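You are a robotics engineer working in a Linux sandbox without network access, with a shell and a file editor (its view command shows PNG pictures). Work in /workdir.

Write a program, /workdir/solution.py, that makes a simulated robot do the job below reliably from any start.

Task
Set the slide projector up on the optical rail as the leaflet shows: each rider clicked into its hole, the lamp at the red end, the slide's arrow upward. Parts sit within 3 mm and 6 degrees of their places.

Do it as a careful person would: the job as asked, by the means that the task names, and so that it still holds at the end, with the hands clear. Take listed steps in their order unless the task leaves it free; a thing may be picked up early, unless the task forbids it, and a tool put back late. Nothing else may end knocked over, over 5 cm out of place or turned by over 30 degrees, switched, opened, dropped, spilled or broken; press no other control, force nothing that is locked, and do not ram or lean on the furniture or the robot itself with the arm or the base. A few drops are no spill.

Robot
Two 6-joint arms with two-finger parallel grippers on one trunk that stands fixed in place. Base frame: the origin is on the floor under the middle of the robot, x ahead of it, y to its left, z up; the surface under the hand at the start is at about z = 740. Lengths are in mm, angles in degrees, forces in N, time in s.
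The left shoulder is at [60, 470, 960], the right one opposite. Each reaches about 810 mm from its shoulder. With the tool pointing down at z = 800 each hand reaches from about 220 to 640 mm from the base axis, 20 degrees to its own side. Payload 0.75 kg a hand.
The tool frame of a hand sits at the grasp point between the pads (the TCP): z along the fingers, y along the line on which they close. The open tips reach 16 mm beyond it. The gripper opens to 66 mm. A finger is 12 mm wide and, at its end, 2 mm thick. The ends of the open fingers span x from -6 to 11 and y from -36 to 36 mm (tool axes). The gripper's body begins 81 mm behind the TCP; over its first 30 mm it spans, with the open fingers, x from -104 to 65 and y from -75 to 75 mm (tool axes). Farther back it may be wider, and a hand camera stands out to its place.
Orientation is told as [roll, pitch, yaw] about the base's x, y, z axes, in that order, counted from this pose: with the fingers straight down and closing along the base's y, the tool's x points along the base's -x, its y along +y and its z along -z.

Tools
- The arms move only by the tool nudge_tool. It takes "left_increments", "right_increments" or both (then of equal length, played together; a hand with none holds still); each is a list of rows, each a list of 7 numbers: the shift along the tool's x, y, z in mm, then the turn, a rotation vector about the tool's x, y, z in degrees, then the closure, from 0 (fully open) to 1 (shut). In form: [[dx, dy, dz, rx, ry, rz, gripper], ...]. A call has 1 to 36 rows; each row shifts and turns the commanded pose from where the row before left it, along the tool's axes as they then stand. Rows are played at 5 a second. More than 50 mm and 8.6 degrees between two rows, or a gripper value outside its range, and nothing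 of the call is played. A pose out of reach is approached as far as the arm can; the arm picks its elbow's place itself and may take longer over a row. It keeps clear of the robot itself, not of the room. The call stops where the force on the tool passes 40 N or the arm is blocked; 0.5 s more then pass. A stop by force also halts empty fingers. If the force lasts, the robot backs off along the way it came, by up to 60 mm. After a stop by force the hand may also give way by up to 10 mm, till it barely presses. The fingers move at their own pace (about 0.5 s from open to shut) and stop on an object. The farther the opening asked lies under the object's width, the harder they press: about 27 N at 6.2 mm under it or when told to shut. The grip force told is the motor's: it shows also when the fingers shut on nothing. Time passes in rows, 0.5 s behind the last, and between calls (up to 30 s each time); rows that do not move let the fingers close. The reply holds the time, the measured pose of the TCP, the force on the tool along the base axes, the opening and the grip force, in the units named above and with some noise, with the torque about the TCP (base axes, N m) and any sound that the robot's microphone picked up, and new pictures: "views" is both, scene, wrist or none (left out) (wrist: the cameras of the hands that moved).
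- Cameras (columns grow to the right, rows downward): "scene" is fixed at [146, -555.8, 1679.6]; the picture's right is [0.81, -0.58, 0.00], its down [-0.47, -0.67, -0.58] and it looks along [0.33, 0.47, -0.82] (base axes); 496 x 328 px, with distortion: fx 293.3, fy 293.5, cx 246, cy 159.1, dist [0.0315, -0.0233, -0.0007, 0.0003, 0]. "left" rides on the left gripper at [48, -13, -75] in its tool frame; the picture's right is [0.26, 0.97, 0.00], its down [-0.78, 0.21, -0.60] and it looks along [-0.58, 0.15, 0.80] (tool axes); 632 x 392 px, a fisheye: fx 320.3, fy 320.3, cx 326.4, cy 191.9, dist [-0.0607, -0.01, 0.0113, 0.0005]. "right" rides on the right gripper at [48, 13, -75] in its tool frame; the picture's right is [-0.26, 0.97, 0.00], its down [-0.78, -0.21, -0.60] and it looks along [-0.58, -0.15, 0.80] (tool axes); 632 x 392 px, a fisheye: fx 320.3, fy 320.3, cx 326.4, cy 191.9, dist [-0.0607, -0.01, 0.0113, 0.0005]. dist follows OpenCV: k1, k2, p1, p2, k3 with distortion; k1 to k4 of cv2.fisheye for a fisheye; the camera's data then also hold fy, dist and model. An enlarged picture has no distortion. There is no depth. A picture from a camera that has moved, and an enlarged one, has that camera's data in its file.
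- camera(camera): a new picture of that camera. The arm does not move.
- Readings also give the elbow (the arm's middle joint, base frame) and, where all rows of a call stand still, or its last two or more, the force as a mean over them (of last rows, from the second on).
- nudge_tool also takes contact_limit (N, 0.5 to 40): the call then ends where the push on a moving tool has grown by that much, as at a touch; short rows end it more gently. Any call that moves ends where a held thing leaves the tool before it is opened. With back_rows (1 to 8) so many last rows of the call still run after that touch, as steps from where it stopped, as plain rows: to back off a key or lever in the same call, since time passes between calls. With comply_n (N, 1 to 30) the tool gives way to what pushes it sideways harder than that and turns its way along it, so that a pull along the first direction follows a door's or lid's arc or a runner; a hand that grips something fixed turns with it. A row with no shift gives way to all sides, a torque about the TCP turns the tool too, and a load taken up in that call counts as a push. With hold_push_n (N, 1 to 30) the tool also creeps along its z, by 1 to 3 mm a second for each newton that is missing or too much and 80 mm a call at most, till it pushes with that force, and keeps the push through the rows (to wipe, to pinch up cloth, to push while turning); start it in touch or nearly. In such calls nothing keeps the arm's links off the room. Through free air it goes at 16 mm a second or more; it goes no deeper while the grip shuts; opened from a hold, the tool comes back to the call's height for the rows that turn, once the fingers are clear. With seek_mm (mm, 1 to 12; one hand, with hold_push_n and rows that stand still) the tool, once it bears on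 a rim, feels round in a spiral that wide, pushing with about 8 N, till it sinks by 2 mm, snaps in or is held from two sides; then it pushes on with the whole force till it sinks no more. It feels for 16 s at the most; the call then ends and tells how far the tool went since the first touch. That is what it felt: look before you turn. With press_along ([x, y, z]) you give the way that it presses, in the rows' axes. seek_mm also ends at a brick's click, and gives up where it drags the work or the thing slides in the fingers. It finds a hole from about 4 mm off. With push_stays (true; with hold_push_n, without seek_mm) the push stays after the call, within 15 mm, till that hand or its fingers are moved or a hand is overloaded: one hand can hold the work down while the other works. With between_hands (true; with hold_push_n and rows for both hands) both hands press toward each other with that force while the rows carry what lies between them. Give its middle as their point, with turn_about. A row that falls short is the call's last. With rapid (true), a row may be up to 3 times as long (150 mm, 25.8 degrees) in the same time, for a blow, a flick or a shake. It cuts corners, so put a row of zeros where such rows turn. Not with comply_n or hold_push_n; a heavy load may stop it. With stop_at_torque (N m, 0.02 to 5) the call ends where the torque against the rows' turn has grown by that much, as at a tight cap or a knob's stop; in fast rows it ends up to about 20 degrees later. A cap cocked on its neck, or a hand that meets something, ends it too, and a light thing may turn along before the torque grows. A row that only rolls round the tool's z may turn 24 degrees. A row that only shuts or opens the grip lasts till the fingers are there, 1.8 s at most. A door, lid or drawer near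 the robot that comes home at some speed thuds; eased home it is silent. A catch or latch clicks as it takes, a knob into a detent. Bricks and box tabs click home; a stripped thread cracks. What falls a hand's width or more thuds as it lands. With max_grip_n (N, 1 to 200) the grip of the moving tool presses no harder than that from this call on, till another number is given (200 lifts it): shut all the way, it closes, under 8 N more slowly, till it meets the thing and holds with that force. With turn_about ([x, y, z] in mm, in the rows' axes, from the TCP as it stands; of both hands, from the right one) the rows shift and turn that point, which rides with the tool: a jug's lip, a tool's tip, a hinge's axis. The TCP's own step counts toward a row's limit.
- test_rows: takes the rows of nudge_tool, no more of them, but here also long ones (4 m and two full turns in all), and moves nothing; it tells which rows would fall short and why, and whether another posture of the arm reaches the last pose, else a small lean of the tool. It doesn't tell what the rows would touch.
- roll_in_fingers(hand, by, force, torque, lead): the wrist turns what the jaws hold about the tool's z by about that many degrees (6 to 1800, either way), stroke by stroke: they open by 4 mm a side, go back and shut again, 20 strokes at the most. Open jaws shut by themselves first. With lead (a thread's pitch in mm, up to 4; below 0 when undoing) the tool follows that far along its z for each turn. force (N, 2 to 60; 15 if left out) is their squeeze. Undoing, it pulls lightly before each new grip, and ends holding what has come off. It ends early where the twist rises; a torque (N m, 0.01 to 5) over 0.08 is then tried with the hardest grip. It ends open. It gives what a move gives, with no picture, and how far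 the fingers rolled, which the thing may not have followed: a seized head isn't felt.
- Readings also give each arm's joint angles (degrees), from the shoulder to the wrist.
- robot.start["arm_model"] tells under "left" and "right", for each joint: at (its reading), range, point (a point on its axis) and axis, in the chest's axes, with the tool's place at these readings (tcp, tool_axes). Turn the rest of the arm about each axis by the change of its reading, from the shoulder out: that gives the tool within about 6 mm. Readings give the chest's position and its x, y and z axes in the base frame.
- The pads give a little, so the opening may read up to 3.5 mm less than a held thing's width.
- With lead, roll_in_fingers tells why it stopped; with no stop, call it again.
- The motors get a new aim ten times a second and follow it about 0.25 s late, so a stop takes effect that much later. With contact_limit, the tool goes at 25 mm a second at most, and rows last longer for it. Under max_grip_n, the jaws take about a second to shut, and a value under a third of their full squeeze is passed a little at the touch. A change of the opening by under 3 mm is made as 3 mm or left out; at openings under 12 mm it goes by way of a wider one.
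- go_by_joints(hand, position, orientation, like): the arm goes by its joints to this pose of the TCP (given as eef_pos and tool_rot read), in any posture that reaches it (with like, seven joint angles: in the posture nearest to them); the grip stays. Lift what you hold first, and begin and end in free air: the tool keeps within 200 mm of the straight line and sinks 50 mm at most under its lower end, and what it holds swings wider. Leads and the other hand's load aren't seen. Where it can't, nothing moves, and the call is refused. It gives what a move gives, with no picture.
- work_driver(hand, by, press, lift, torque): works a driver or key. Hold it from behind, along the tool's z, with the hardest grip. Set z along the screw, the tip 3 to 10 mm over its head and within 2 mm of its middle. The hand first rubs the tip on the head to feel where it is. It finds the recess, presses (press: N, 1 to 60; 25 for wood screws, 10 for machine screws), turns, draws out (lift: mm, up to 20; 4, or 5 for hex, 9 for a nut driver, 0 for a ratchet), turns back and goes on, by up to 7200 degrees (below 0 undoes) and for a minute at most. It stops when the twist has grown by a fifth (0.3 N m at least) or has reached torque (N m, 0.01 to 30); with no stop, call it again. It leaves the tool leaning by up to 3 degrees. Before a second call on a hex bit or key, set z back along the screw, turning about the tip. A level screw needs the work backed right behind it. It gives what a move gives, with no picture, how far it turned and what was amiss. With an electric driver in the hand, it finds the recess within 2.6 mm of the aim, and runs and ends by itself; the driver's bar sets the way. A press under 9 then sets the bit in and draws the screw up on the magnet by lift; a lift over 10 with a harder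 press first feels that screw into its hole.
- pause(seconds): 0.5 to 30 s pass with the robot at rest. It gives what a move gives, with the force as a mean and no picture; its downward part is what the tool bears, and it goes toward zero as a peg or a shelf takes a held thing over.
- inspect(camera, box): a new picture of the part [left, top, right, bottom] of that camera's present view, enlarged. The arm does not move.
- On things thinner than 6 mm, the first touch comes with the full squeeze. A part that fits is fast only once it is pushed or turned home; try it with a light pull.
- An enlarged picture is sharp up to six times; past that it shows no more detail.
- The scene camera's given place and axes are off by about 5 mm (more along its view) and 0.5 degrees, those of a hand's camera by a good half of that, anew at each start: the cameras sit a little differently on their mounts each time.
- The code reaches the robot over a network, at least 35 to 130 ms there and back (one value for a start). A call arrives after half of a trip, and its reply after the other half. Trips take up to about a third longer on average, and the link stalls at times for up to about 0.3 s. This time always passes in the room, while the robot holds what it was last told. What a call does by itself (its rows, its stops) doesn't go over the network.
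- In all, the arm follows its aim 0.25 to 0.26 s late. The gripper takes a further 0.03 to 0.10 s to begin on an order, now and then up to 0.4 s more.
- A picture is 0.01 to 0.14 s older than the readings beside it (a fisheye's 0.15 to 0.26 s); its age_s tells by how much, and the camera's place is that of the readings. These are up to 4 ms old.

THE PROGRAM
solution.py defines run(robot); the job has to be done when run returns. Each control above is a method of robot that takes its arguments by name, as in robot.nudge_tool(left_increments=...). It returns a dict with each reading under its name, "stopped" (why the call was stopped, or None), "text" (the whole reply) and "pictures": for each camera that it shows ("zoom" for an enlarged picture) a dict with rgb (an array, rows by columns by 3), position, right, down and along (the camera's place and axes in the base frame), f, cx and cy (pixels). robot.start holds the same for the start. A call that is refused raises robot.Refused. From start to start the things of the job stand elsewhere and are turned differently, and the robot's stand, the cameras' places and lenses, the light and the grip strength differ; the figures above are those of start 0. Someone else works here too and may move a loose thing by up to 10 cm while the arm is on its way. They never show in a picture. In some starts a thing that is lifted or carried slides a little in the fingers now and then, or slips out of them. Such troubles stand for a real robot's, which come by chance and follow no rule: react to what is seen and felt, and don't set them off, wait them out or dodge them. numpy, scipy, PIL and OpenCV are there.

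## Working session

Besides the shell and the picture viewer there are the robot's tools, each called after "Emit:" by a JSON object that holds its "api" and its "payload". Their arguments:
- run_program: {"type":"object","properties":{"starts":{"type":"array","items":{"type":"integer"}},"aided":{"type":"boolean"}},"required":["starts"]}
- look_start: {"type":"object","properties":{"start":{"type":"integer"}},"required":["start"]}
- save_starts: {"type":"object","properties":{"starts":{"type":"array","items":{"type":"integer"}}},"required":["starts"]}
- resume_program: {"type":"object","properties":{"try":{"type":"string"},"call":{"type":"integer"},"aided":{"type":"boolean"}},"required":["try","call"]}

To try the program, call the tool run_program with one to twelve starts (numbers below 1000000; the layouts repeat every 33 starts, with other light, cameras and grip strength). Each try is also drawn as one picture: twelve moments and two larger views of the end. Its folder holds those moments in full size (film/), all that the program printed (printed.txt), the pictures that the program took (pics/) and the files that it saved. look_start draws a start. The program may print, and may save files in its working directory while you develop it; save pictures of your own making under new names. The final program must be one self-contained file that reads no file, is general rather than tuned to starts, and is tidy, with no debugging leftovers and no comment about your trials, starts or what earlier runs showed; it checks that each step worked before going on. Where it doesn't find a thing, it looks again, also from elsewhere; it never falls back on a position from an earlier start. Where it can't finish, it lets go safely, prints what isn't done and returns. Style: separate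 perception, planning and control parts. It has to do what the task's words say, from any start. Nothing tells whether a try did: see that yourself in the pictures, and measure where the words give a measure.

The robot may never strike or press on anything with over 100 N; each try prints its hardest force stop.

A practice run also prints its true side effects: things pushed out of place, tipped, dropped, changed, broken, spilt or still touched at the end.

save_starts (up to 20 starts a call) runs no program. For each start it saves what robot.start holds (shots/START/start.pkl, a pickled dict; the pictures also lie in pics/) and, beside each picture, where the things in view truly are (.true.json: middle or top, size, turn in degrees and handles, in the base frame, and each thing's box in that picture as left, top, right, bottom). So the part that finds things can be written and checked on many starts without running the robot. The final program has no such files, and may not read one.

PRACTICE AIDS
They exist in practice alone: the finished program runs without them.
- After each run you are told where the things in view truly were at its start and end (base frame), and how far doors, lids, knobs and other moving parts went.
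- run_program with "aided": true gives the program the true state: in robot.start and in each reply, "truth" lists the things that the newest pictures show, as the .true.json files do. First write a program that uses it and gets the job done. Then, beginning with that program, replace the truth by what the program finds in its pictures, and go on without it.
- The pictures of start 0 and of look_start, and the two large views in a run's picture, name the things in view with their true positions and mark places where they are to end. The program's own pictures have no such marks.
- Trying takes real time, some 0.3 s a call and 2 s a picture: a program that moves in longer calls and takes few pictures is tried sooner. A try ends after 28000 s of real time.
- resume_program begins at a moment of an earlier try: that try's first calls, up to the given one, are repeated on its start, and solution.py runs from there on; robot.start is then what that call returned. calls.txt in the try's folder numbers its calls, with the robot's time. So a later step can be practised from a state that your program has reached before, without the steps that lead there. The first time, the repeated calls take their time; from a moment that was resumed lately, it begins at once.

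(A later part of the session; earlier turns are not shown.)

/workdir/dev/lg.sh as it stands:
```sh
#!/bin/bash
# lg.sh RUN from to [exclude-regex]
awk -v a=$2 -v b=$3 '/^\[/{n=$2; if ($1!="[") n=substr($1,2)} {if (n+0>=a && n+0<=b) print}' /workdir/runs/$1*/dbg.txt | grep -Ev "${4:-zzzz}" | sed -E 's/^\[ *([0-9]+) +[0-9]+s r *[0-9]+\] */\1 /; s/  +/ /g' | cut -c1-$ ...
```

Emit:
{"api": "run_program", "payload": {"starts": [132,133,134,135,137,138,139,140,142,143,145,155]}}

```text
start 132: the program ran to its end; ended at 1494 s after 949 calls; force stops 1, the hardest at 42 N; side effects: optics filter on the floor; picture: runs/026_start132/film.png
truly, at the start (base frame, mm): optical rail middle [425.0, -17.0, 757.0], turned -151.0 degrees; green lamp house middle [452.0, 409.0, 776.0], turned 137.0 degrees; black mount holder middle [584.0, 272.0, 787.0], turned -85.0 degrees; black mount holder middle [578.0, 346.0, 787.0], turned -85.0 degrees; black mount holder middle [572.0, -329.0, 787.0], turned -92.0 degrees; white screen middle [552.0, -484.0, 805.0], turned -92.0 degrees; yellow filter middle [571.0, 426.0, 774.0], turned -85.0 degrees; blue condenser lens middle [377.0, -477.0, 774.0], turned -92.0 degrees; orange arrow slide middle [380.0, -397.0, 774.0], turned -92.0 degrees; red projection lens middle [530.0, -403.0, 774.0], turned -92.0 degrees; grey rider middle [407.0, 201.0, 763.0], turned -172.0 degrees; grey rider middle [546.0, 208.0, 763.0], turned 41.0 degrees; grey rider middle [402.0, 266.0, 768.0], turned -153.0 degrees; grey rider middle [378.0, -188.0, 759.0], turned -62.0 degrees; grey rider middle [505.0, -295.0, 768.0], turned -161.0 degrees; left optics parts board middle [478.0, 338.0, 753.0], turned -85.0 degrees
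truly, at the end (base frame, mm): optical rail middle [353.0, -99.0, 757.0], turned -91.0 degrees; green lamp house middle [355.0, 39.0, 827.0], turned -92.0 degrees; black mount holder middle [353.0, -81.0, 818.0], turned -91.0 degrees; black mount holder middle [354.0, -30.0, 818.0], turned -88.0 degrees; black mount holder middle [352.0, -144.0, 819.0], turned -91.0 degrees; white screen middle [350.0, -242.0, 836.0], turned -90.0 degrees; yellow filter middle [327.0, -65.0, 3.0], turned 175.0 degrees; blue condenser lens middle [354.0, -30.0, 847.0], turned -88.0 degrees; orange arrow slide middle [353.0, -81.0, 847.0], turned -91.0 degrees; red projection lens middle [352.0, -144.0, 848.0], turned -91.0 degrees; grey rider middle [354.0, -30.0, 781.0], turned 89.0 degrees; grey rider middle [353.0, -81.0, 781.0], turned -91.0 degrees; grey rider middle [355.0, 36.0, 782.0], turned -92.0 degrees; grey rider middle [352.0, -144.0, 782.0], turned -91.0 degrees; grey rider middle [350.0, -242.0, 781.0], turned -92.0 degrees; right optics parts board middle [469.0, -400.0, 753.0], turned -92.0 degrees
Trying again: the right arm was stopped: stopped in row 9 (right hand): the held thing left the tool; the commanded pose is now the measured one.
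Trying again: the right arm was stopped: stopped in row 2 (right hand): the force on the tool passed its limit at 42 N (the readings are from after the stop); the commanded pose is now the measured one.
Trying again: the yellow filter at station 1 is not in its seat.
Not done: yellow filter at station 1
troubles 3 calls 949

start 133: the program ran to its end; ended at 914 s after 647 calls; force stops 0; side effects: none; picture: runs/026_start133/film.png
truly, at the start (base frame, mm): optical rail middle [422.0, 2.0, 757.0], turned 164.0 degrees; green lamp house middle [309.0, 575.0, 768.0], turned 0.0 degrees; black mount holder middle [538.0, 266.0, 787.0], turned -90.0 degrees; black mount holder middle [538.0, 341.0, 787.0], turned -90.0 degrees; black mount holder middle [553.0, -249.0, 787.0], turned -90.0 degrees; white screen middle [539.0, -404.0, 805.0], turned -90.0 degrees; yellow filter middle [538.0, 421.0, 774.0], turned -90.0 degrees; blue condenser lens middle [364.0, -405.0, 774.0], turned -90.0 degrees; orange arrow slide middle [363.0, -325.0, 774.0], turned -90.0 degrees; red projection lens middle [513.0, -324.0, 774.0], turned -90.0 degrees; grey rider middle [280.0, 189.0, 759.0], turned 12.0 degrees; grey rider middle [483.0, 223.0, 768.0], turned -115.0 degrees; grey rider middle [371.0, 280.0, 768.0], turned -113.0 degrees; grey rider middle [277.0, -139.0, 759.0], turned -159.0 degrees; grey rider middle [402.0, -173.0, 759.0], turned 64.0 degrees; left optics parts board middle [438.0, 341.0, 753.0], turned -90.0 degrees
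truly, at the end (base frame, mm): optical rail middle [356.0, -40.0, 757.0], turned -90.0 degrees; green lamp house middle [356.0, 93.0, 826.0], turned -90.0 degrees; black mount holder middle [355.0, -23.0, 818.0], turned -90.0 degrees; black mount holder middle [356.0, 29.0, 818.0], turned -90.0 degrees; black mount holder middle [355.0, -86.0, 818.0], turned -89.0 degrees; white screen middle [355.0, -184.0, 836.0], turned -89.0 degrees; yellow filter middle [356.0, 74.0, 847.0], turned -90.0 degrees; blue condenser lens middle [355.0, 30.0, 847.0], turned -90.0 degrees; orange arrow slide middle [355.0, -22.0, 847.0], turned -90.0 degrees; red projection lens middle [355.0, -85.0, 847.0], turned -89.0 degrees; grey rider middle [355.0, -23.0, 781.0], turned 91.0 degrees; grey rider middle [355.0, 29.0, 781.0], turned -89.0 degrees; grey rider middle [355.0, 94.0, 781.0], turned -90.0 degrees; grey rider middle [356.0, -184.0, 781.0], turned 89.0 degrees; grey rider middle [355.0, -86.0, 781.0], turned 90.0 degrees; left optics parts board middle [441.0, 339.0, 753.0], turned -90.0 degrees
The projector is set up.
troubles 0 calls 647

start 134: the program ran to its end; ended at 973 s after 706 calls; force stops 0; side effects: none; picture: runs/026_start134/film.png
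truly, at the start (base frame, mm): optical rail middle [486.0, -28.0, 757.0], turned 82.0 degrees; green lamp house middle [446.0, 555.0, 767.0], turned 70.0 degrees; black mount holder middle [603.0, 217.0, 787.0], turned -90.0 degrees; black mount holder middle [603.0, 292.0, 787.0], turned -90.0 degrees; black mount holder middle [622.0, -308.0, 787.0], turned -92.0 degrees; white screen middle [602.0, -462.0, 805.0], turned -92.0 degrees; yellow filter middle [603.0, 372.0, 774.0], turned -90.0 degrees; blue condenser lens middle [427.0, -456.0, 774.0], turned -92.0 degrees; orange arrow slide middle [430.0, -376.0, 774.0], turned -92.0 degrees; red projection lens middle [580.0, -382.0, 774.0], turned -92.0 degrees; grey rider middle [344.0, 193.0, 768.0], turned -25.0 degrees; grey rider middle [443.0, 299.0, 768.0], turned 176.0 degrees; grey rider middle [319.0, 357.0, 763.0], turned 99.0 degrees; grey rider middle [346.0, -297.0, 763.0], turned 40.0 degrees; grey rider middle [454.0, -253.0, 765.0], turned 176.0 degrees; left optics parts board middle [503.0, 292.0, 753.0], turned -90.0 degrees
truly, at the end (base frame, mm): optical rail middle [398.0, -98.0, 757.0], turned -90.0 degrees; green lamp house middle [398.0, 36.0, 826.0], turned -90.0 degrees; black mount holder middle [398.0, -81.0, 818.0], turned -91.0 degrees; black mount holder middle [398.0, -28.0, 818.0], turned -89.0 degrees; black mount holder middle [398.0, -143.0, 818.0], turned -90.0 degrees; white screen middle [398.0, -242.0, 836.0], turned -90.0 degrees; yellow filter middle [398.0, 17.0, 848.0], turned -91.0 degrees; blue condenser lens middle [398.0, -29.0, 847.0], turned -89.0 degrees; orange arrow slide middle [398.0, -80.0, 847.0], turned -91.0 degrees; red projection lens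 middle [399.0, -143.0, 847.0], turned -90.0 degrees; grey rider middle [398.0, 37.0, 781.0], turned -90.0 degrees; grey rider middle [398.0, -28.0, 781.0], turned 91.0 degrees; grey rider middle [398.0, -80.0, 781.0], turned -91.0 degrees; grey rider middle [398.0, -143.0, 781.0], turned 90.0 degrees; grey rider middle [398.0, -241.0, 781.0], turned 90.0 degrees; right optics parts board middle [523.0, -378.0, 753.0], turned -92.0 degrees
Trying again: the fingers did not close right on the lamp.
The projector is set up.
troubles 1 calls 706

start 135: the program ran to its end; ended at 958 s after 710 calls; force stops 0; side effects: none; picture: runs/026_start135/film.png
truly, at the start (base frame, mm): optical rail middle [476.0, -41.0, 757.0], turned -86.0 degrees; green lamp house middle [742.0, 440.0, 767.0], turned 46.0 degrees; black mount holder middle [542.0, 210.0, 787.0], turned -93.0 degrees; black mount holder middle [546.0, 285.0, 787.0], turned -93.0 degrees; black mount holder middle [553.0, -277.0, 787.0], turned -90.0 degrees; white screen middle [538.0, -432.0, 805.0], turned -90.0 degrees; yellow filter middle [550.0, 365.0, 774.0], turned -93.0 degrees; blue condenser lens middle [363.0, -432.0, 774.0], turned -90.0 degrees; orange arrow slide middle [363.0, -352.0, 774.0], turned -90.0 degrees; red projection lens middle [513.0, -352.0, 774.0], turned -90.0 degrees; grey rider middle [268.0, 149.0, 756.0], turned 51.0 degrees; grey rider middle [397.0, 232.0, 768.0], turned -61.0 degrees; grey rider middle [325.0, 307.0, 768.0], turned -116.0 degrees; grey rider middle [326.0, -154.0, 759.0], turned -156.0 degrees; grey rider middle [461.0, -300.0, 768.0], turned 51.0 degrees; left optics parts board middle [446.0, 290.0, 753.0], turned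 -93.0 degrees
truly, at the end (base frame, mm): optical rail middle [352.0, -73.0, 757.0], turned -89.0 degrees; green lamp house middle [349.0, 61.0, 826.0], turned -88.0 degrees; black mount holder middle [350.0, -3.0, 818.0], turned -89.0 degrees; black mount holder middle [351.0, -56.0, 818.0], turned -88.0 degrees; black mount holder middle [352.0, -119.0, 818.0], turned -88.0 degrees; white screen middle [354.0, -217.0, 837.0], turned -88.0 degrees; yellow filter middle [350.0, 40.0, 847.0], turned -88.0 degrees; blue condenser lens middle [349.0, -3.0, 847.0], turned -89.0 degrees; orange arrow slide middle [351.0, -56.0, 847.0], turned -88.0 degrees; red projection lens middle [352.0, -119.0, 847.0], turned -88.0 degrees; grey rider middle [354.0, -217.0, 782.0], turned -89.0 degrees; grey rider middle [350.0, 61.0, 781.0], turned -89.0 degrees; grey rider middle [351.0, -4.0, 782.0], turned -90.0 degrees; grey rider middle [353.0, -119.0, 781.0], turned -89.0 degrees; grey rider middle [352.0, -56.0, 781.0], turned 92.0 degrees; right optics parts board middle [458.0, -351.0, 753.0], turned -90.0 degrees
Trying again: the left arm was stopped: stopped in row 2 (left hand): the held thing left the tool; the commanded pose is now the measured one.
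The projector is set up.
troubles 1 calls 710

start 137: the program ran to its end; ended at 768 s after 609 calls; force stops 0; side effects: none; picture: runs/026_start137/film.png
truly, at the start (base frame, mm): optical rail middle [425.0, 5.0, 757.0], turned -91.0 degrees; green lamp house middle [357.0, 420.0, 784.0], turned -90.0 degrees; black mount holder middle [537.0, 299.0, 787.0], turned -97.0 degrees; black mount holder middle [547.0, 374.0, 787.0], turned -97.0 degrees; black mount holder middle [553.0, -227.0, 787.0], turned -90.0 degrees; white screen middle [538.0, -382.0, 805.0], turned -90.0 degrees; yellow filter middle [557.0, 453.0, 774.0], turned -97.0 degrees; blue condenser lens middle [363.0, -382.0, 774.0], turned -90.0 degrees; orange arrow slide middle [363.0, -302.0, 774.0], turned -90.0 degrees; red projection lens middle [513.0, -302.0, 774.0], turned -90.0 degrees; grey rider middle [302.0, 158.0, 759.0], turned -51.0 degrees; grey rider middle [383.0, 302.0, 768.0], turned -85.0 degrees; grey rider middle [309.0, 350.0, 768.0], turned -14.0 degrees; grey rider middle [289.0, -130.0, 759.0], turned 99.0 degrees; grey rider middle [454.0, -245.0, 768.0], turned -101.0 degrees; right optics parts board middle [453.0, -302.0, 753.0], turned -90.0 degrees
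truly, at the end (base frame, mm): optical rail middle [425.0, 5.0, 757.0], turned -91.0 degrees; green lamp house middle [428.0, 138.0, 826.0], turned -91.0 degrees; black mount holder middle [426.0, 23.0, 818.0], turned -92.0 degrees; black mount holder middle [426.0, 74.0, 818.0], turned -92.0 degrees; black mount holder middle [424.0, -40.0, 818.0], turned -92.0 degrees; white screen middle [422.0, -138.0, 836.0], turned -91.0 degrees; yellow filter middle [428.0, 118.0, 847.0], turned -91.0 degrees; blue condenser lens middle [426.0, 73.0, 847.0], turned -92.0 degrees; orange arrow slide middle [427.0, 24.0, 847.0], turned -92.0 degrees; red projection lens middle [424.0, -39.0, 847.0], turned -92.0 degrees; grey rider middle [426.0, 74.0, 781.0], turned -91.0 degrees; grey rider middle [428.0, 139.0, 781.0], turned -91.0 degrees; grey rider middle [426.0, 22.0, 781.0], turned -91.0 degrees; grey rider middle [422.0, -139.0, 781.0], turned 89.0 degrees; grey rider middle [424.0, -41.0, 781.0], turned -91.0 degrees; left optics parts board middle [438.0, 388.0, 753.0], turned -97.0 degrees
The projector is set up.
troubles 0 calls 609

start 138: the program ran to its end; ended at 867 s after 632 calls; force stops 0; side effects: none; picture: runs/026_start138/film.png
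truly, at the start (base frame, mm): optical rail middle [551.0, -36.0, 757.0], turned -100.0 degrees; green lamp house middle [474.0, 403.0, 795.0], turned -150.0 degrees; black mount holder middle [579.0, 216.0, 787.0], turned -93.0 degrees; black mount holder middle [582.0, 291.0, 787.0], turned -93.0 degrees; black mount holder middle [600.0, -291.0, 787.0], turned -92.0 degrees; white screen middle [580.0, -446.0, 805.0], turned -92.0 degrees; yellow filter middle [586.0, 371.0, 774.0], turned -93.0 degrees; blue condenser lens middle [406.0, -441.0, 774.0], turned -92.0 degrees; orange arrow slide middle [408.0, -361.0, 774.0], turned -92.0 degrees; red projection lens middle [558.0, -365.0, 774.0], turned -92.0 degrees; grey rider middle [323.0, 197.0, 765.0], turned 85.0 degrees; grey rider middle [509.0, 240.0, 768.0], turned 19.0 degrees; grey rider middle [423.0, 293.0, 768.0], turned 3.0 degrees; grey rider middle [403.0, -189.0, 759.0], turned -16.0 degrees; grey rider middle [521.0, -292.0, 768.0], turned -74.0 degrees; left optics parts board middle [483.0, 295.0, 753.0], turned -93.0 degrees
truly, at the end (base frame, mm): optical rail middle [400.0, -73.0, 757.0], turned -90.0 degrees; green lamp house middle [399.0, 61.0, 826.0], turned -91.0 degrees; black mount holder middle [399.0, -4.0, 818.0], turned -90.0 degrees; black mount holder middle [399.0, -56.0, 818.0], turned -90.0 degrees; black mount holder middle [400.0, -118.0, 818.0], turned -91.0 degrees; white screen middle [401.0, -216.0, 836.0], turned -90.0 degrees; yellow filter middle [398.0, 41.0, 847.0], turned -91.0 degrees; blue condenser lens middle [399.0, -4.0, 847.0], turned -90.0 degrees; orange arrow slide middle [400.0, -56.0, 847.0], turned -90.0 degrees; red projection lens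 middle [400.0, -118.0, 847.0], turned -91.0 degrees; grey rider middle [399.0, -3.0, 781.0], turned 91.0 degrees; grey rider middle [400.0, -55.0, 781.0], turned -90.0 degrees; grey rider middle [399.0, 62.0, 781.0], turned 90.0 degrees; grey rider middle [401.0, -216.0, 781.0], turned -91.0 degrees; grey rider middle [400.0, -118.0, 781.0], turned -90.0 degrees; right optics parts board middle [508.0, -362.0, 753.0], turned -92.0 degrees
Trying again: the holder is not where it was.
The projector is set up.
troubles 1 calls 632

start 139: the program ran to its end; ended at 954 s after 718 calls; force stops 0; side effects: none; picture: runs/026_start139/film.png
truly, at the start (base frame, mm): optical rail middle [504.0, -81.0, 757.0], turned -69.0 degrees; green lamp house middle [396.0, 420.0, 771.0], turned 90.0 degrees; black mount holder middle [574.0, 188.0, 787.0], turned -90.0 degrees; black mount holder middle [574.0, 263.0, 787.0], turned -90.0 degrees; black mount holder middle [603.0, -327.0, 787.0], turned -90.0 degrees; white screen middle [588.0, -482.0, 805.0], turned -90.0 degrees; yellow filter middle [574.0, 343.0, 774.0], turned -90.0 degrees; blue condenser lens middle [413.0, -482.0, 774.0], turned -90.0 degrees; orange arrow slide middle [413.0, -402.0, 774.0], turned -90.0 degrees; red projection lens middle [563.0, -402.0, 774.0], turned -90.0 degrees; grey rider middle [350.0, 69.0, 759.0], turned -154.0 degrees; grey rider middle [418.0, 162.0, 768.0], turned 14.0 degrees; grey rider middle [324.0, 272.0, 768.0], turned -15.0 degrees; grey rider middle [331.0, -304.0, 763.0], turned -76.0 degrees; grey rider middle [518.0, -328.0, 768.0], turned -60.0 degrees; left optics parts board middle [474.0, 263.0, 753.0], turned -90.0 degrees
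truly, at the end (base frame, mm): optical rail middle [395.0, -118.0, 757.0], turned -90.0 degrees; green lamp house middle [395.0, 12.0, 827.0], turned -90.0 degrees; black mount holder middle [395.0, -101.0, 818.0], turned -90.0 degrees; black mount holder middle [395.0, -49.0, 818.0], turned -90.0 degrees; black mount holder middle [395.0, -163.0, 818.0], turned -90.0 degrees; white screen middle [397.0, -261.0, 836.0], turned -89.0 degrees; yellow filter middle [396.0, -10.0, 846.0], turned -90.0 degrees; blue condenser lens middle [395.0, -48.0, 847.0], turned -90.0 degrees; orange arrow slide middle [395.0, -100.0, 847.0], turned -89.0 degrees; red projection lens middle [395.0, -163.0, 847.0], turned -89.0 degrees; grey rider middle [395.0, 16.0, 782.0], turned -90.0 degrees; grey rider middle [395.0, -49.0, 781.0], turned 90.0 degrees; grey rider middle [395.0, -101.0, 781.0], turned 90.0 degrees; grey rider middle [396.0, -262.0, 782.0], turned -91.0 degrees; grey rider middle [395.0, -164.0, 781.0], turned -90.0 degrees; right optics parts board middle [505.0, -403.0, 753.0], turned -90.0 degrees
The projector is set up.
troubles 0 calls 718

start 140: the program ran to its end; ended at 940 s after 668 calls; force stops 0; side effects: none; picture: runs/026_start140/film.png
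truly, at the start (base frame, mm): optical rail middle [478.0, -2.0, 757.0], turned 162.0 degrees; green lamp house middle [342.0, 522.0, 767.0], turned 88.0 degrees; black mount holder middle [590.0, 235.0, 787.0], turned -93.0 degrees; black mount holder middle [593.0, 310.0, 787.0], turned -93.0 degrees; black mount holder middle [603.0, -277.0, 787.0], turned -90.0 degrees; white screen middle [588.0, -432.0, 805.0], turned -90.0 degrees; yellow filter middle [597.0, 389.0, 774.0], turned -93.0 degrees; blue condenser lens middle [413.0, -432.0, 774.0], turned -90.0 degrees; orange arrow slide middle [413.0, -352.0, 774.0], turned -90.0 degrees; red projection lens middle [563.0, -352.0, 774.0], turned -90.0 degrees; grey rider middle [337.0, 184.0, 759.0], turned 74.0 degrees; grey rider middle [499.0, 239.0, 768.0], turned 98.0 degrees; grey rider middle [425.0, 313.0, 768.0], turned 36.0 degrees; grey rider middle [449.0, -249.0, 768.0], turned 21.0 degrees; grey rider middle [567.0, -231.0, 768.0], turned -74.0 degrees; left optics parts board middle [493.0, 315.0, 753.0], turned -93.0 degrees
truly, at the end (base frame, mm): optical rail middle [400.0, -67.0, 757.0], turned -96.0 degrees; green lamp house middle [414.0, 67.0, 826.0], turned -97.0 degrees; black mount holder middle [402.0, -49.0, 818.0], turned -96.0 degrees; black mount holder middle [408.0, 2.0, 818.0], turned -96.0 degrees; black mount holder middle [395.0, -111.0, 818.0], turned -97.0 degrees; white screen middle [385.0, -209.0, 836.0], turned -95.0 degrees; yellow filter middle [412.0, 48.0, 848.0], turned -97.0 degrees; blue condenser lens middle [408.0, 2.0, 847.0], turned -96.0 degrees; orange arrow slide middle [401.0, -49.0, 847.0], turned -96.0 degrees; red projection lens middle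 [395.0, -111.0, 847.0], turned -97.0 degrees; grey rider middle [408.0, 2.0, 781.0], turned 84.0 degrees; grey rider middle [415.0, 67.0, 781.0], turned 84.0 degrees; grey rider middle [402.0, -49.0, 781.0], turned 84.0 degrees; grey rider middle [395.0, -112.0, 781.0], turned 83.0 degrees; grey rider middle [385.0, -209.0, 781.0], turned -97.0 degrees; right optics parts board middle [505.0, -352.0, 753.0], turned -90.0 degrees
Trying again: the rail is not where it was.
The projector is set up.
troubles 1 calls 668

start 142: the program ran to its end; ended at 1049 s after 735 calls; force stops 0; side effects: none; picture: runs/026_start142/film.png
truly, at the start (base frame, mm): optical rail middle [573.0, 24.0, 757.0], turned -92.0 degrees; green lamp house middle [541.0, 466.0, 776.0], turned 77.0 degrees; black mount holder middle [653.0, 267.0, 787.0], turned -90.0 degrees; black mount holder middle [653.0, 342.0, 787.0], turned -90.0 degrees; black mount holder middle [653.0, -227.0, 787.0], turned -90.0 degrees; white screen middle [638.0, -382.0, 805.0], turned -90.0 degrees; yellow filter middle [653.0, 422.0, 774.0], turned -90.0 degrees; blue condenser lens middle [463.0, -382.0, 774.0], turned -90.0 degrees; orange arrow slide middle [463.0, -302.0, 774.0], turned -90.0 degrees; red projection lens middle [613.0, -302.0, 774.0], turned -90.0 degrees; grey rider middle [454.0, 147.0, 759.0], turned -99.0 degrees; grey rider middle [549.0, 288.0, 768.0], turned 137.0 degrees; grey rider middle [480.0, 327.0, 768.0], turned -13.0 degrees; grey rider middle [418.0, -171.0, 763.0], turned 53.0 degrees; grey rider middle [584.0, -231.0, 768.0], turned -75.0 degrees; left optics parts board middle [553.0, 342.0, 753.0], turned -90.0 degrees
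truly, at the end (base frame, mm): optical rail middle [441.0, -18.0, 757.0], turned -76.0 degrees; green lamp house middle [409.0, 112.0, 826.0], turned -76.0 degrees; black mount holder middle [436.0, 0.0, 818.0], turned -77.0 degrees; black mount holder middle [452.0, -62.0, 818.0], turned -76.0 degrees; white screen middle [474.0, -158.0, 836.0], turned -75.0 degrees; yellow filter middle [414.0, 92.0, 847.0], turned -76.0 degrees; blue condenser lens middle [423.0, 48.0, 847.0], turned -76.0 degrees; orange arrow slide middle [436.0, 1.0, 847.0], turned -77.0 degrees; red projection lens middle [452.0, -62.0, 847.0], turned -76.0 degrees; grey rider middle [475.0, -158.0, 781.0], turned -75.0 degrees; grey rider middle [409.0, 112.0, 781.0], turned 104.0 degrees; grey rider middle [424.0, 49.0, 781.0], turned -75.0 degrees; grey rider middle [437.0, -1.0, 782.0], turned 104.0 degrees; grey rider middle [452.0, -63.0, 781.0], turned -76.0 degrees; left optics parts board middle [551.0, 341.0, 753.0], turned -89.0 degrees; right optics parts board middle [553.0, -302.0, 753.0], turned -90.0 degrees
Trying again: the fingers did not close right on the rider.
Trying again: the rider is not where it was.
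Trying again: the yellow filter could not be brought to its place as it was held.
The projector is set up.
troubles 3 calls 735

start 143: the program ran to its end; ended at 1023 s after 814 calls; force stops 0; side effects: none; picture: runs/026_start143/film.png
truly, at the start (base frame, mm): optical rail middle [480.0, -29.0, 757.0], turned -92.0 degrees; green lamp house middle [392.0, 431.0, 773.0], turned 90.0 degrees; black mount holder middle [553.0, 217.0, 787.0], turned -90.0 degrees; black mount holder middle [553.0, 292.0, 787.0], turned -90.0 degrees; black mount holder middle [559.0, -319.0, 787.0], turned -93.0 degrees; white screen middle [535.0, -473.0, 805.0], turned -93.0 degrees; yellow filter middle [553.0, 372.0, 774.0], turned -90.0 degrees; blue condenser lens middle [361.0, -463.0, 774.0], turned -93.0 degrees; orange arrow slide middle [365.0, -384.0, 774.0], turned -93.0 degrees; red projection lens middle [515.0, -392.0, 774.0], turned -93.0 degrees; grey rider middle [356.0, 121.0, 759.0], turned 28.0 degrees; grey rider middle [438.0, 237.0, 768.0], turned 66.0 degrees; grey rider middle [320.0, 267.0, 768.0], turned -170.0 degrees; grey rider middle [292.0, -247.0, 763.0], turned -66.0 degrees; grey rider middle [469.0, -283.0, 768.0], turned 75.0 degrees; left optics parts board middle [453.0, 292.0, 753.0], turned -90.0 degrees
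truly, at the end (base frame, mm): optical rail middle [357.0, -91.0, 757.0], turned -90.0 degrees; green lamp house middle [357.0, 44.0, 826.0], turned -90.0 degrees; black mount holder middle [356.0, -73.0, 818.0], turned -90.0 degrees; black mount holder middle [356.0, -21.0, 818.0], turned -90.0 degrees; black mount holder middle [357.0, -136.0, 818.0], turned -90.0 degrees; white screen middle [358.0, -234.0, 836.0], turned -89.0 degrees; yellow filter middle [357.0, 24.0, 848.0], turned -90.0 degrees; blue condenser lens middle [356.0, -21.0, 847.0], turned -90.0 degrees; orange arrow slide middle [356.0, -73.0, 847.0], turned -90.0 degrees; red projection lens middle [357.0, -136.0, 847.0], turned -90.0 degrees; grey rider middle [356.0, -21.0, 781.0], turned 91.0 degrees; grey rider middle [356.0, 44.0, 781.0], turned 90.0 degrees; grey rider middle [356.0, -73.0, 781.0], turned -90.0 degrees; grey rider middle [357.0, -234.0, 781.0], turned -89.0 degrees; grey rider middle [357.0, -136.0, 781.0], turned 90.0 degrees; right optics parts board middle [461.0, -387.0, 753.0], turned -93.0 degrees
Trying again: the lamp is not where it was.
Trying again: the holder at station 4 did not go in.
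Trying again: the holder at station 4 did not go in.
The projector is set up.
troubles 3 calls 814

start 145: the program ran to its end; ended at 973 s after 710 calls; force stops 0; side effects: none; picture: runs/026_start145/film.png
truly, at the start (base frame, mm): optical rail middle [433.0, -127.0, 757.0], turned 141.0 degrees; green lamp house middle [334.0, 321.0, 795.0], turned -114.0 degrees; black mount holder middle [529.0, 147.0, 787.0], turned -88.0 degrees; black mount holder middle [527.0, 222.0, 787.0], turned -88.0 degrees; black mount holder middle [576.0, -421.0, 787.0], turned -91.0 degrees; white screen middle [557.0, -576.0, 805.0], turned -91.0 degrees; yellow filter middle [525.0, 302.0, 774.0], turned -88.0 degrees; blue condenser lens middle [382.0, -573.0, 774.0], turned -91.0 degrees; orange arrow slide middle [384.0, -493.0, 774.0], turned -91.0 degrees; red projection lens middle [534.0, -496.0, 774.0], turned -91.0 degrees; grey rider middle [306.0, 99.0, 765.0], turned -179.0 degrees; grey rider middle [432.0, 100.0, 765.0], turned 3.0 degrees; grey rider middle [352.0, 223.0, 768.0], turned -126.0 degrees; grey rider middle [341.0, -358.0, 763.0], turned 8.0 degrees; grey rider middle [451.0, -374.0, 768.0], turned -124.0 degrees; left optics parts board middle [427.0, 219.0, 753.0], turned -88.0 degrees
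truly, at the end (base frame, mm): optical rail middle [359.0, -102.0, 757.0], turned -90.0 degrees; green lamp house middle [359.0, 32.0, 826.0], turned -90.0 degrees; black mount holder middle [358.0, -31.0, 818.0], turned -89.0 degrees; black mount holder middle [358.0, -84.0, 818.0], turned -90.0 degrees; black mount holder middle [359.0, -147.0, 818.0], turned -89.0 degrees; white screen middle [359.0, -244.0, 836.0], turned -90.0 degrees; yellow filter middle [359.0, 12.0, 847.0], turned -90.0 degrees; blue condenser lens middle [359.0, -31.0, 847.0], turned -89.0 degrees; orange arrow slide middle [358.0, -84.0, 847.0], turned -90.0 degrees; red projection lens middle [359.0, -146.0, 847.0], turned -89.0 degrees; grey rider middle [359.0, -84.0, 781.0], turned -90.0 degrees; grey rider middle [359.0, -32.0, 781.0], turned 91.0 degrees; grey rider middle [359.0, 33.0, 781.0], turned -90.0 degrees; grey rider middle [359.0, -245.0, 781.0], turned 90.0 degrees; grey rider middle [359.0, -147.0, 781.0], turned -90.0 degrees; right optics parts board middle [475.0, -494.0, 753.0], turned -91.0 degrees
Trying again: the rail was not found.
Trying again: the holder is not where it was.
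The projector is set up.
troubles 2 calls 710

start 155: the program ran to its end; ended at 938 s after 690 calls; force stops 0; side effects: none; picture: runs/026_start155/film.png
truly, at the start (base frame, mm): optical rail middle [539.0, 40.0, 757.0], turned -132.0 degrees; green lamp house middle [768.0, 321.0, 767.0], turned -161.0 degrees; black mount holder middle [640.0, 273.0, 787.0], turned -93.0 degrees; black mount holder middle [645.0, 348.0, 787.0], turned -93.0 degrees; black mount holder middle [653.0, -227.0, 787.0], turned -90.0 degrees; white screen middle [638.0, -382.0, 805.0], turned -90.0 degrees; yellow filter middle [650.0, 428.0, 774.0], turned -93.0 degrees; blue condenser lens middle [463.0, -382.0, 774.0], turned -90.0 degrees; orange arrow slide middle [463.0, -302.0, 774.0], turned -90.0 degrees; red projection lens middle [613.0, -302.0, 774.0], turned -90.0 degrees; grey rider middle [364.0, 346.0, 759.0], turned -6.0 degrees; grey rider middle [475.0, 277.0, 768.0], turned 61.0 degrees; grey rider middle [390.0, 439.0, 765.0], turned 112.0 degrees; grey rider middle [435.0, -156.0, 763.0], turned -108.0 degrees; grey rider middle [565.0, -219.0, 768.0], turned 39.0 degrees; left optics parts board middle [545.0, 354.0, 753.0], turned -93.0 degrees
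truly, at the end (base frame, mm): optical rail middle [421.0, -10.0, 757.0], turned -88.0 degrees; green lamp house middle [416.0, 124.0, 826.0], turned -88.0 degrees; black mount holder middle [420.0, 8.0, 818.0], turned -89.0 degrees; black mount holder middle [418.0, 59.0, 818.0], turned -87.0 degrees; black mount holder middle [422.0, -55.0, 818.0], turned -88.0 degrees; white screen middle [426.0, -153.0, 836.0], turned -87.0 degrees; yellow filter middle [650.0, 428.0, 774.0], turned -94.0 degrees; blue condenser lens middle [419.0, 60.0, 847.0], turned -87.0 degrees; orange arrow slide middle [421.0, 8.0, 847.0], turned -89.0 degrees; red projection lens middle [423.0, -55.0, 847.0], turned -88.0 degrees; grey rider middle [418.0, 60.0, 781.0], turned -87.0 degrees; grey rider middle [416.0, 125.0, 781.0], turned 92.0 degrees; grey rider middle [420.0, 8.0, 781.0], turned -88.0 degrees; grey rider middle [422.0, -55.0, 781.0], turned -87.0 degrees; grey rider middle [426.0, -153.0, 781.0], turned 92.0 degrees; left optics parts board middle [546.0, 354.0, 753.0], turned -94.0 degrees
Not done: yellow filter at station 1
troubles 0 calls 690
```

```bash
cd /workdir; ls runs/026_start132 runs/026_start132/film; tail -n1 runs/026_start*/dbg.txt | cut -c1-80 | grep '\['; for s in 132 139; do echo == $s; grep -E "TROUBLE|SEATED|press|STOP|heard|ERROR|MISS" runs/026_start$s/dbg.txt | cut -c1-170; done
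```

```text
runs/026_start132:
calls.txt
dbg.txt
film
film.png
log.pkl
pics
printed.txt
scene.pkl
solution.py

runs/026_start132/film:
00_0s.png
01_38s.png
02_112s.png
03_162s.png
04_228s.png
05_354s.png
06_496s.png
07_760s.png
08_888s.png
09_1041s.png
10_1290s.png
11_1494s.png
[ 949 1494s r1594]       travel [ 2.2 -0.7  4.7] 0.7 slack [0.12, 0.56, 0.33]
[ 647  914s r1086]       travel [ 0.4  2.4 -1.1] 0.3 slack [0.07, 0.71, 0.54]
[ 706  973s r1194]       travel [-0.9 -1.7  0.9] 0.1 slack [0.05, 0.65, 0.45]
[ 710  958s r1151]       travel [ 0.8  1.4 -2.2] 0.6 slack [0.1, 0.75, 0.48]
[ 609  768s r 951]       travel [ 0.6 -1.4 -2.5] 0.4 slack [0.09, 0.45, 0.49]
[ 632  867s r1024]       travel [-1.3  2.3 -2.7] 0.4 slack [0.15, 0.58, 0.13]
[ 718  954s r1215]       travel [ 0.  -0.7 -1.1] 0.1 slack [0.14, 0.61, 0.43]
[ 668  940s r1127]       travel [-0.5 -0.1 -0.3] 0.3 slack [0.16, 0.8, 0.5]
[ 735 1049s r1224]       travel [-0.   1.8 -1.5] 0.6 slack [0.15, 0.71, 0.49]
[ 814 1023s r1241]       travel [-1.2  0.7  1.1] 0.3 slack [0.11, 0.76, 0.59]
[ 710  972s r1181]       travel [ 2.4  0.1 -1.3] 0.2 slack [0.07, 0.77, 0.47]
[ 690  938s r1192]       travel [0.5 0.9 2. ] 0.5 slack [0.17, 0.83, 0.24]
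== 132
[ 140  223s r 312]     heard: snap
[ 144  228s r 317] SEATED rider at station 1 gap 0.8 clicked
[ 171  259s r 347]     heard: snap
[ 175  264s r 353] SEATED rider at station 2 gap 0.3 clicked
[ 205  299s r 390]     heard: snap
[ 209  304s r 396] SEATED rider at station 3 gap 0.7 clicked
[ 242  344s r 434]     heard: snap
[ 246  348s r 439] SEATED rider at station 4 gap -0.5 clicked
[ 259  364s r 452]     STOP stopped in row 9 (right hand): the held thing left the tool; the commanded pose is now the ('right', [29.0, 35.1, 0.0, 81.0, -15.9, 75.0, 74.9
[ 259  364s r 452] TROUBLE the right arm was stopped: stopped in row 9 (right hand): the held thing left the tool; the commanded pose is now the measured one
[ 355  511s r 582]     heard: snap
[ 357  513s r 584] SEATED rider at station 5 gap 0.8 
[ 357  513s r 584] press rider at station 5 gap 0.8 right pinch 2 slant 11 q [  34   25  105    7   59 -150]
[ 374  538s r 605] SEATED rider at station 5 gap 0.4 
[ 374  538s r 605] press rider at station 5 gap 0.4 right pinch 2 slant 11 q [  34   25  105    7   59 -150]
[ 389  555s r 621] SEATED rider at station 5 gap 0.4 
[ 389  555s r 621] press rider at station 5 gap 0.4 right pinch 2 slant 11 q [  34   25  105    7   59 -150]
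[ 401  568s r 633]     STOP stopped in row 2 (right hand): the force on the tool passed its limit at 42 N (the reading ('right', [33.1, 22.7, 0.0, 108.4, 8.9, 57.3, -151.
[ 401  568s r 633] TROUBLE the right arm was stopped: stopped in row 2 (right hand): the force on the tool passed its limit at 42 N (the readings are from after the stop)
[ 460  656s r 716] SEATED lamp at station 1 gap -0.5 
[ 493  699s r 761] SEATED holder at station 2 gap 0.0 
[ 526  737s r 803] SEATED holder at station 3 gap -0.1 
[ 562  783s r 854] SEATED holder at station 4 gap -0.9 
[ 586  815s r 887]   offer MISS [ 2.4  2.4 21.9] F [ 0.1  1.3 10.3] spot [ 2.4  2.4 21.9]
[ 597  826s r 898]   offer MISS [ 1.   0.8 21.8] F [-5.1 -3.7  6.3] spot [ 1.   0.8 21.8]
[ 621  848s r 929] SEATED screen at station 5 gap -0.8 
[ 652  894s r 986]     heard: thud
[ 653  894s r 991] TROUBLE the yellow filter at station 1 is not in its seat
[ 734 1051s r1172] SEATED blue lens at station 2 gap 1.0 
[ 771 1097s r1222] SEATED slide at station 3 gap 1.6 
[ 806 1140s r1262] SEATED red lens at station 4 gap 1.3 
== 139
[ 134  231s r 332]     heard: snap
[ 138  237s r 338] SEATED rider at station 1 gap 0.6 clicked
[ 169  274s r 376]     heard: snap
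[ 173  279s r 382] SEATED rider at station 2 gap 0.8 clicked
[ 200  309s r 416]     heard: snap
[ 204  315s r 423] SEATED rider at station 3 gap -0.6 clicked
[ 234  351s r 457]     heard: snap
[ 238  355s r 462] SEATED rider at station 4 gap -0.5 clicked
[ 267  385s r 497]     heard: snap
[ 271  389s r 502] SEATED rider at station 5 gap 0.4 clicked
[ 299  434s r 546]   offer MISS [ 0.6 -2.4 19.1] F [ 2.4 -2.1 10.3] spot [ 0.9 -2.2 19.3]
[ 317  451s r 566] SEATED lamp at station 1 gap 0.3 
[ 354  498s r 615] SEATED lamp at station 1 gap -0.4 
[ 386  538s r 656] SEATED holder at station 2 gap -0.1 
[ 420  574s r 697] SEATED holder at station 3 gap -0.4 
[ 455  615s r 739] SEATED holder at station 4 gap 0.3 
[ 479  643s r 766]   offer MISS [ 1.9  1.6 22.1] F [1.8 1.3 9.2] spot [ 1.9  1.6 22.1]
[ 501  662s r 795] SEATED screen at station 5 gap -0.8 
[ 537  713s r 860] SEATED blue lens at station 2 gap 1.7 
[ 572  754s r 911] SEATED yellow filter at station 1 gap 2.3 
[ 572  754s r 911] press yellow filter at station 1 gap 2.3 right pinch 12 slant 11 q [ 51  43  57   7  71 -41]
[ 588  772s r 933] SEATED yellow filter at station 1 gap 2.1 
[ 588  772s r 933] press yellow filter at station 1 gap 2.1 right pinch 12 slant 11 q [ 51  43  57   7  71 -41]
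[ 606  793s r 960] SEATED yellow filter at station 1 gap 1.7 
[ 638  833s r1012] SEATED blue lens at station 2 gap 1.2 
[ 669  870s r1059] SEATED slide at station 3 gap 1.4 
[ 700  908s r1116] SEATED red lens at station 4 gap 1.3 
```

View /workdir/runs/026_start139/film.png

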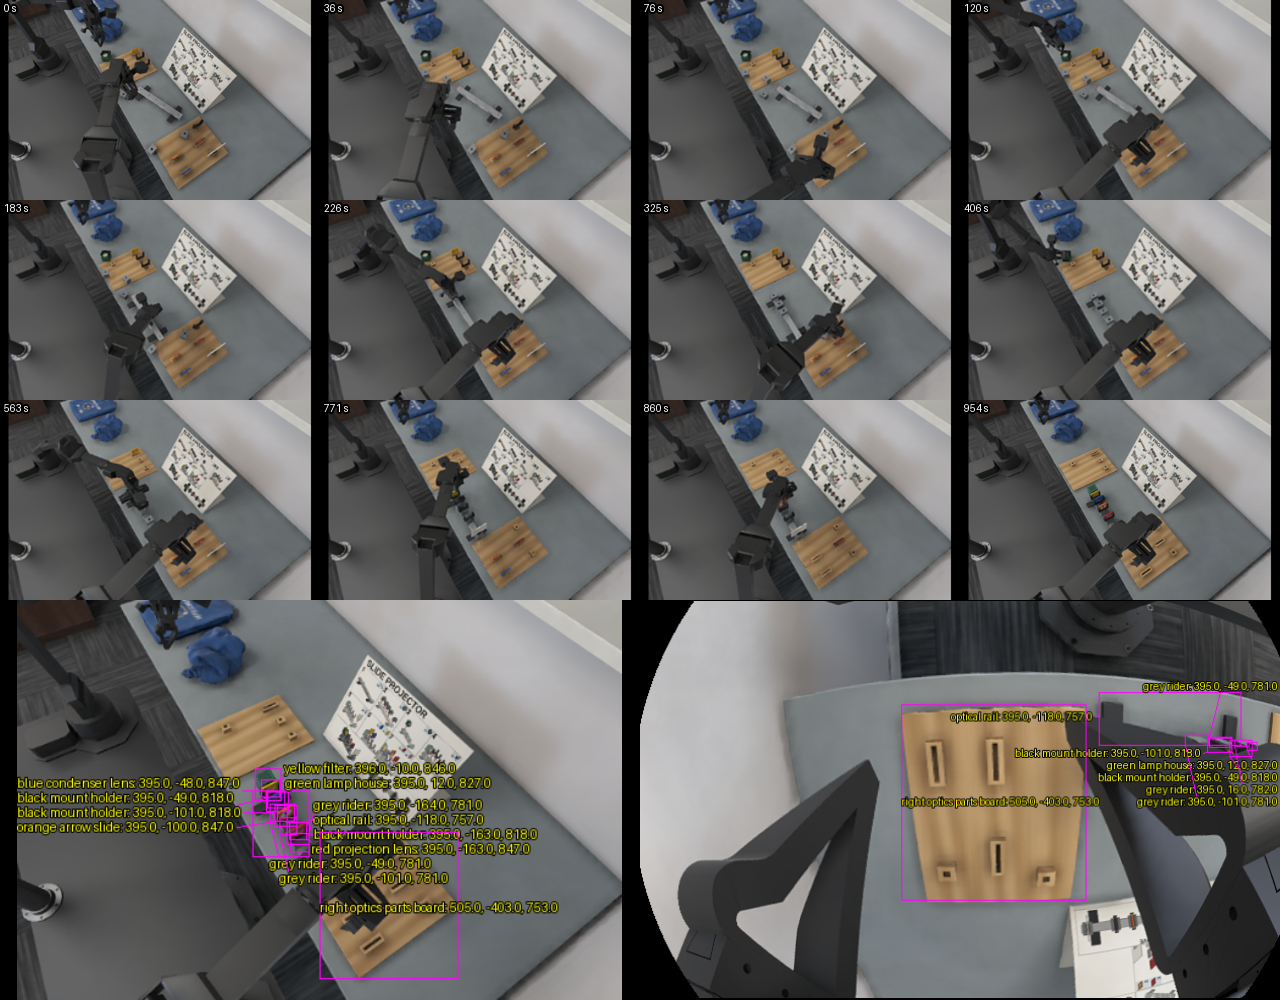

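```bash
cd /workdir/dev; ./lg.sh 026_start139 545 720 'travel|fingers' | grep -v "^6[1-9].* inch" | cut -c1-110 | grep -vE "^6[1-9]"
```

```text
545 inch z865.0 [-0.4 -0.4 -1.3] F [-1.6 -3.3 1.9]
546 gripped 49.0 pad [-4.4 0.4 40.7]
547 inch z836.9 [1.4 1.7 0.7] F [-3.8 -4.7 -1.5]
548 inch z850.9 [ 1.1 1.1 -1.5] F [ 0.8 1.2 -3.6]
549 inch z864.9 [-0. -0.2 -0.2] F [ 4.6 4.5 -2.1]
550 match #550 yellow filter sup 0.64 n 69 col 0.89 [ 0.7 0.7 -0.8 0.5 0.4 0.1]
550 plan yellow filter [400.1 -47.2 888.9] held 1.6 right pinch 0 slant 14 q [ 47 33 70 11 68 -47] -> yellow f
552 match #552 yellow filter sup 0.78 n 68 col 0.92 [ 0.2 -0.3 -1.1 0.1 0.8 0.3]
552 match #552 assembly sup 0.70 n 199 [-1.6 0.1 -0.2 0.2 -1.4 -0.5]
552 match #552 assembly sup 0.77 n 138 [ 0.2 0.1 0.1 0. -1. 0.3]
554 match #554 yellow filter sup 0.66 n 69 col 0.87 [ 0.1 0.2 0.8 -0.2 -0.8 -0.2]
554 match #554 assembly sup 0.83 n 132 [ 0.1 -0.4 0.8 -0.2 0.4 0.2]
555 inch z869.5 [-0.6 -1. -1.2] F [3.5 5. 1. ]
556 inch z864.0 [ 0.3 -0.7 0.7] F [1.9 0.9 2. ]
557 inch z861.6 [ 0.4 -0.3 -0.4] F [1.4 2.2 1.5]
558 inch z860.1 [-0.7 0.2 -0.8] F [1.5 2.3 2. ]
559 inch z859.0 [-0.3 -0. -0. ] F [0.3 0.8 1.9]
560 inch z854.4 [ 0.4 -0. -0.4] F [-2.2 -1.4 1.3]
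561 inch z850.7 [ 1.5 -0.3 1.7] F [-5.5 -6.4 1. ]
562 inch z850.7 [ 1. -0.8 0.9] F [5.3 5.2 1.8]
562 offer IN [ 1. -0.8 29.4] F [5.3 5.2 1.8] spot [ 0.4 -0. 31.8]
563 inch z844.6 [ 0.5 -1. 1.2] F [5. 3.9 3.8]
564 inch z838.8 [ 0.4 -0. 1.8] F [1.7 0.5 4.5]
565 inch z833.6 [ 0. -0. 0.7] F [ 1.3 -0.7 5.4]
566 inch z827.3 [-0.1 -0. -2.3] F [0.1 0. 4.1]
567 inch z821.2 [-0.2 -0.2 1.3] F [-0.5 -2.4 6.9]
568 lean 8 [399.8 -3.5 822.1] F [0.6 1. 8.3]
569 lean 2 [399.8 -3.9 822. ] F [2.3 4.1 3.5]
569 home True [-0.4 -0.9 -0.1] F [2.3 4.1 3.5]
572 match #572 assembly sup 0.64 n 280 [-0.3 -0.7 0.2 -0.2 0.3 0.2]
572 match #572 assembly sup 0.75 n 123 [-1. 0.2 -0.3 0. 1.1 0.5]
572 match #572 yellow filter sup 0.65 n 66 col 0.73 [-1.1 0.2 2.3 -0.3 2.1 -0.3]
572 PUT yellow filter [399.5 -4.2 848.7] tilt 2 yellow filter at station 1 [-1.1 0.2 0. -0.3 2.1 -0.3] gap 2.3
572 SEATED yellow filter at station 1 gap 2.3 
572 press yellow filter at station 1 gap 2.3 right pinch 12 slant 11 q [ 51 43 57 7 71 -41]
574 match #574 yellow filter sup 0.68 n 67 col 0.67 [-0.7 -0.5 0.2 -0.2 0.6 0.1]
576 inch z905.8 [ 0.4 -0.6 1.3] F [1.1 1.1 2.1]
577 inch z891.8 [ 0.3 -0.5 -4.5] F [0.2 1.2 2.6]
578 inch z881.8 [-0.6 0.2 -0.7] F [-2.6 -2.4 0.5]
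579 inch z876.8 [0.5 0.4 0.7] F [-3.9 -3.5 1.2]
580 inch z872.8 [ 0.3 -0.1 -0. ] F [3.5 4.1 5.1]
581 lean 6.3 [400.7 -5.7 872.6] F [-0.4 0.2 6.3]
582 lean 10.5 [400.5 -7.4 872.3] F [-0.5 -1.3 9.2]
583 lean 14.780000000000001 [400.3 -9.7 871.1] F [ 1.7 1.6 14.6]
584 lean 14.780000000000001 [400.4 -10.5 870.9] F [ 2.4 1.8 14.6]
585 lean 2 [400.2 -10.9 871. ] F [ 0.2 -0.4 0.6]
588 match #588 assembly sup 0.73 n 299 [ 0.3 0.4 0.3 -0.2 0.3 -0.1]
588 match #588 assembly sup 0.76 n 122 [-0.5 0.2 -0.6 -0. 1.6 0.7]
588 match #588 yellow filter sup 0.80 n 67 col 0.68 [-0.8 0.1 1. 0.1 1. -0.7]
588 PUT yellow filter [399.9 -4.2 848.5] tilt 1 yellow filter at station 1 [-0.8 0.1 0. 0.1 1. -0.7] gap 2.1
588 SEATED yellow filter at station 1 gap 2.1 
588 press yellow filter at station 1 gap 2.1 right pinch 12 slant 11 q [ 51 43 57 7 71 -41]
590 match #590 yellow filter sup 0.70 n 67 col 0.65 [-0.8 -0.4 0.1 0.2 -0.9 -0. ]
592 inch z905.6 [-1.1 -1.5 -4.9] F [3.4 4.5 1.2]
593 inch z891.6 [ 0.2 -0. -0. ] F [-0.2 1. 2.1]
594 inch z881.6 [ 0.1 0.1 -0.7] F [-3.9 -5.3 -0.6]
595 inch z876.6 [0.5 0.8 1.8] F [-5.3 -5.9 0.6]
596 inch z872.6 [-0.1 -0.2 0.1] F [3.8 4.1 0.8]
597 lean 9.9 [400.2 -7.2 871.7] F [ 2.5 3.1 10.7]
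598 lean 16.5 [400. -9.3 870.9] F [ 0.3 -0.5 17.5]
599 lean 21.4 [400.1 -11.6 870.1] F [ 0.3 -0.5 21.1]
600 lean 21.939999999999998 [400.2 -13.3 869.5] F [ 0.7 0.7 21.3]
601 lean 22.36 [399.9 -15.2 869.4] F [-2.4 -1.7 18.3]
602 lean 24.58 [400.3 -17.6 868.5] F [ 3.2 3.2 25.5]
603 lean 2 [399.8 -16.2 870.1] F [3.6 4.4 4.7]
606 match #606 assembly sup 0.62 n 320 [ 0.6 -0.1 0.5 -0.1 0.2 0.1]
606 match #606 assembly sup 0.73 n 115 [ 3.6 0.3 -1. 0.1 3. 0.3]
606 match #606 yellow filter sup 0.76 n 65 col 0.60 [-0.1 0. 0.7 -0.2 -2.6 -0.2]
606 PUT yellow filter [399.7 -5.3 848.2] tilt 3 yellow filter at station 1 [-0. 0. 1.8 -0.2 -2.6 -0.2] gap 1.7
606 SEATED yellow filter at station 1 gap 1.7 
606 plan blue lens [ 420.9 -482.3 772.9] 0.2 right pinch 1 slant 8 q [ -6 20 117 11 43 -105] -> blue lens at s
608 match #608 blue lens sup 0.68 n 59 col 0.59 [ 1.7 -1. 0.6 -0.5 -0.2 0.4]
700 match #700 assembly sup 0.74 n 381 [-1.1 -0.5 1.2 0.2 -0.2 0.1]
700 match #700 assembly sup 0.75 n 84 [-0.1 -0.1 -0.7 -0. 0.2 0.2]
700 match #700 red lens sup 0.63 n 65 col 0.70 [-0.4 0.1 1.1 -0.1 0.1 0.2]
700 PUT red lens [ 401. -163.7 847.7] tilt 0 red lens at station 4 [-0.4 0.1 1.3 -0.1 0.1 0.2] gap 1.3
700 SEATED red lens at station 4 gap 1.3 
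702 match #702 assembly sup 0.65 n 766 [ 0.5 0.4 0.4 0.6 -0.4 7.9]
702 match #702 assembly sup 0.65 n 766 [ 0.5 0.4 0.4 0.6 -0.4 -0.1]
702 match #702 assembly sup 0.65 n 766 [ 0.5 0.3 0.4 0.5 -0.4 -8. ]
702 match #702 rail sup 0.88 n 47 col 0.00 [-0.6 -0.4 0.2 -0.1 0.1 0.1]
702 match #702 assembly sup 0.31 n 1445 [15. 2.6 11.9 -0.2 1.3 -0.9]
702 match #702 rail sup 0.27 n 196 col 0.00 [ 0.8 -0.3 -0.4 0. -0.1 -0. ]
702 match #702 assembly sup 0.35 n 1017 [-32.4 -49.7 10. 1.5 0.3 4.8]
702 match #702 rail sup 0.28 n 156 col 0.00 [ 0.2 0.2 -0.3 0.1 0.3 -0.2]
702 match #702 assembly sup 0.30 n 1235 [-42.1 -60.9 -11.9 -2.4 0.8 7.4]
702 match #702 rail sup 0.33 n 159 col 0.00 [-0.3 0.9 1.9 -0.1 0.3 -0.3]
704 match #704 assembly sup 0.65 n 846 [ 0. -0.6 -0.3 -0.3 -0.2 8. ]
704 match #704 assembly sup 0.65 n 845 [-0.1 -0.6 -0.3 -0.3 -0.1 0. ]
704 match #704 assembly sup 0.65 n 845 [-0.2 -0.6 -0.3 -0.4 -0.1 -8. ]
704 match #704 rail sup 0.84 n 170 col 0.81 [ 0.1 -0.3 0.7 -0. -0.2 -0.1]
705 match #705 lamp sup 0.97 n 23 col 0.00 [-0.3 0.6 1. -0.4 4. 0.5]
705 audit lamp at station 1 False
706 match #706 holder sup 0.88 n 104 col 0.89 [ 0.1 -1.5 0.1 -0.2 0.3 0.5]
706 audit holder at station 4 True
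707 match #707 holder sup 0.97 n 71 col 0.79 [ 0.4 -1.5 0.2 -0.1 0.1 0.4]
707 audit holder at station 3 True
708 match #708 holder sup 0.83 n 70 col 0.95 [ 1.5 -1.1 0.3 -0. -0.9 0.3]
708 audit holder at station 2 True
709 match #709 screen sup 0.95 n 12 col 0.28 [ 0.1 1.1 1.6 -1.1 -0.1 -1. ]
709 audit screen at station 5 True
710 match #710 yellow filter sup 0.00 n 0 col 0.00 [ 0. 0. 0. -0. -0. -0.]
710 audit yellow filter at station 1 False
711 match #711 blue lens sup 0.94 n 55 col 0.67 [-0.7 0.4 0.8 -0.7 0.1 0. ]
711 audit blue lens at station 2 True
712 match #712 slide sup 0.90 n 27 col 0.41 [-1. 0.6 1.2 -0.3 0.2 0.5]
712 audit slide at station 3 True
713 match #713 red lens sup 0.89 n 63 col 0.71 [ 0.9 -0.1 0.9 0.2 0.2 0.5]
713 audit red lens at station 4 True
715 match #715 assembly sup 0.56 n 1204 [ 0.1 0.2 0. -0.2 -0.3 8.1]
715 match #715 assembly sup 0.56 n 1204 [ 0.1 0.2 0. -0.3 -0.3 0.1]
715 match #715 assembly sup 0.56 n 1204 [ 0.1 0.2 0. -0.3 -0.2 -7.9]
715 match #715 rail sup 0.87 n 99 col 0.00 [-0.1 -0.5 0.3 -0. 0.2 0.2]
716 match #716 lamp sup 0.69 n 128 col 0.85 [-1.1 0.8 1.2 -0. 4.1 0.1]
716 audit lamp at station 1 True
717 match #717 yellow filter sup 0.69 n 71 col 0.69 [-1.8 -1.2 -0.7 -0.1 -4.4 -0.5]
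717 audit yellow filter at station 1 True
```

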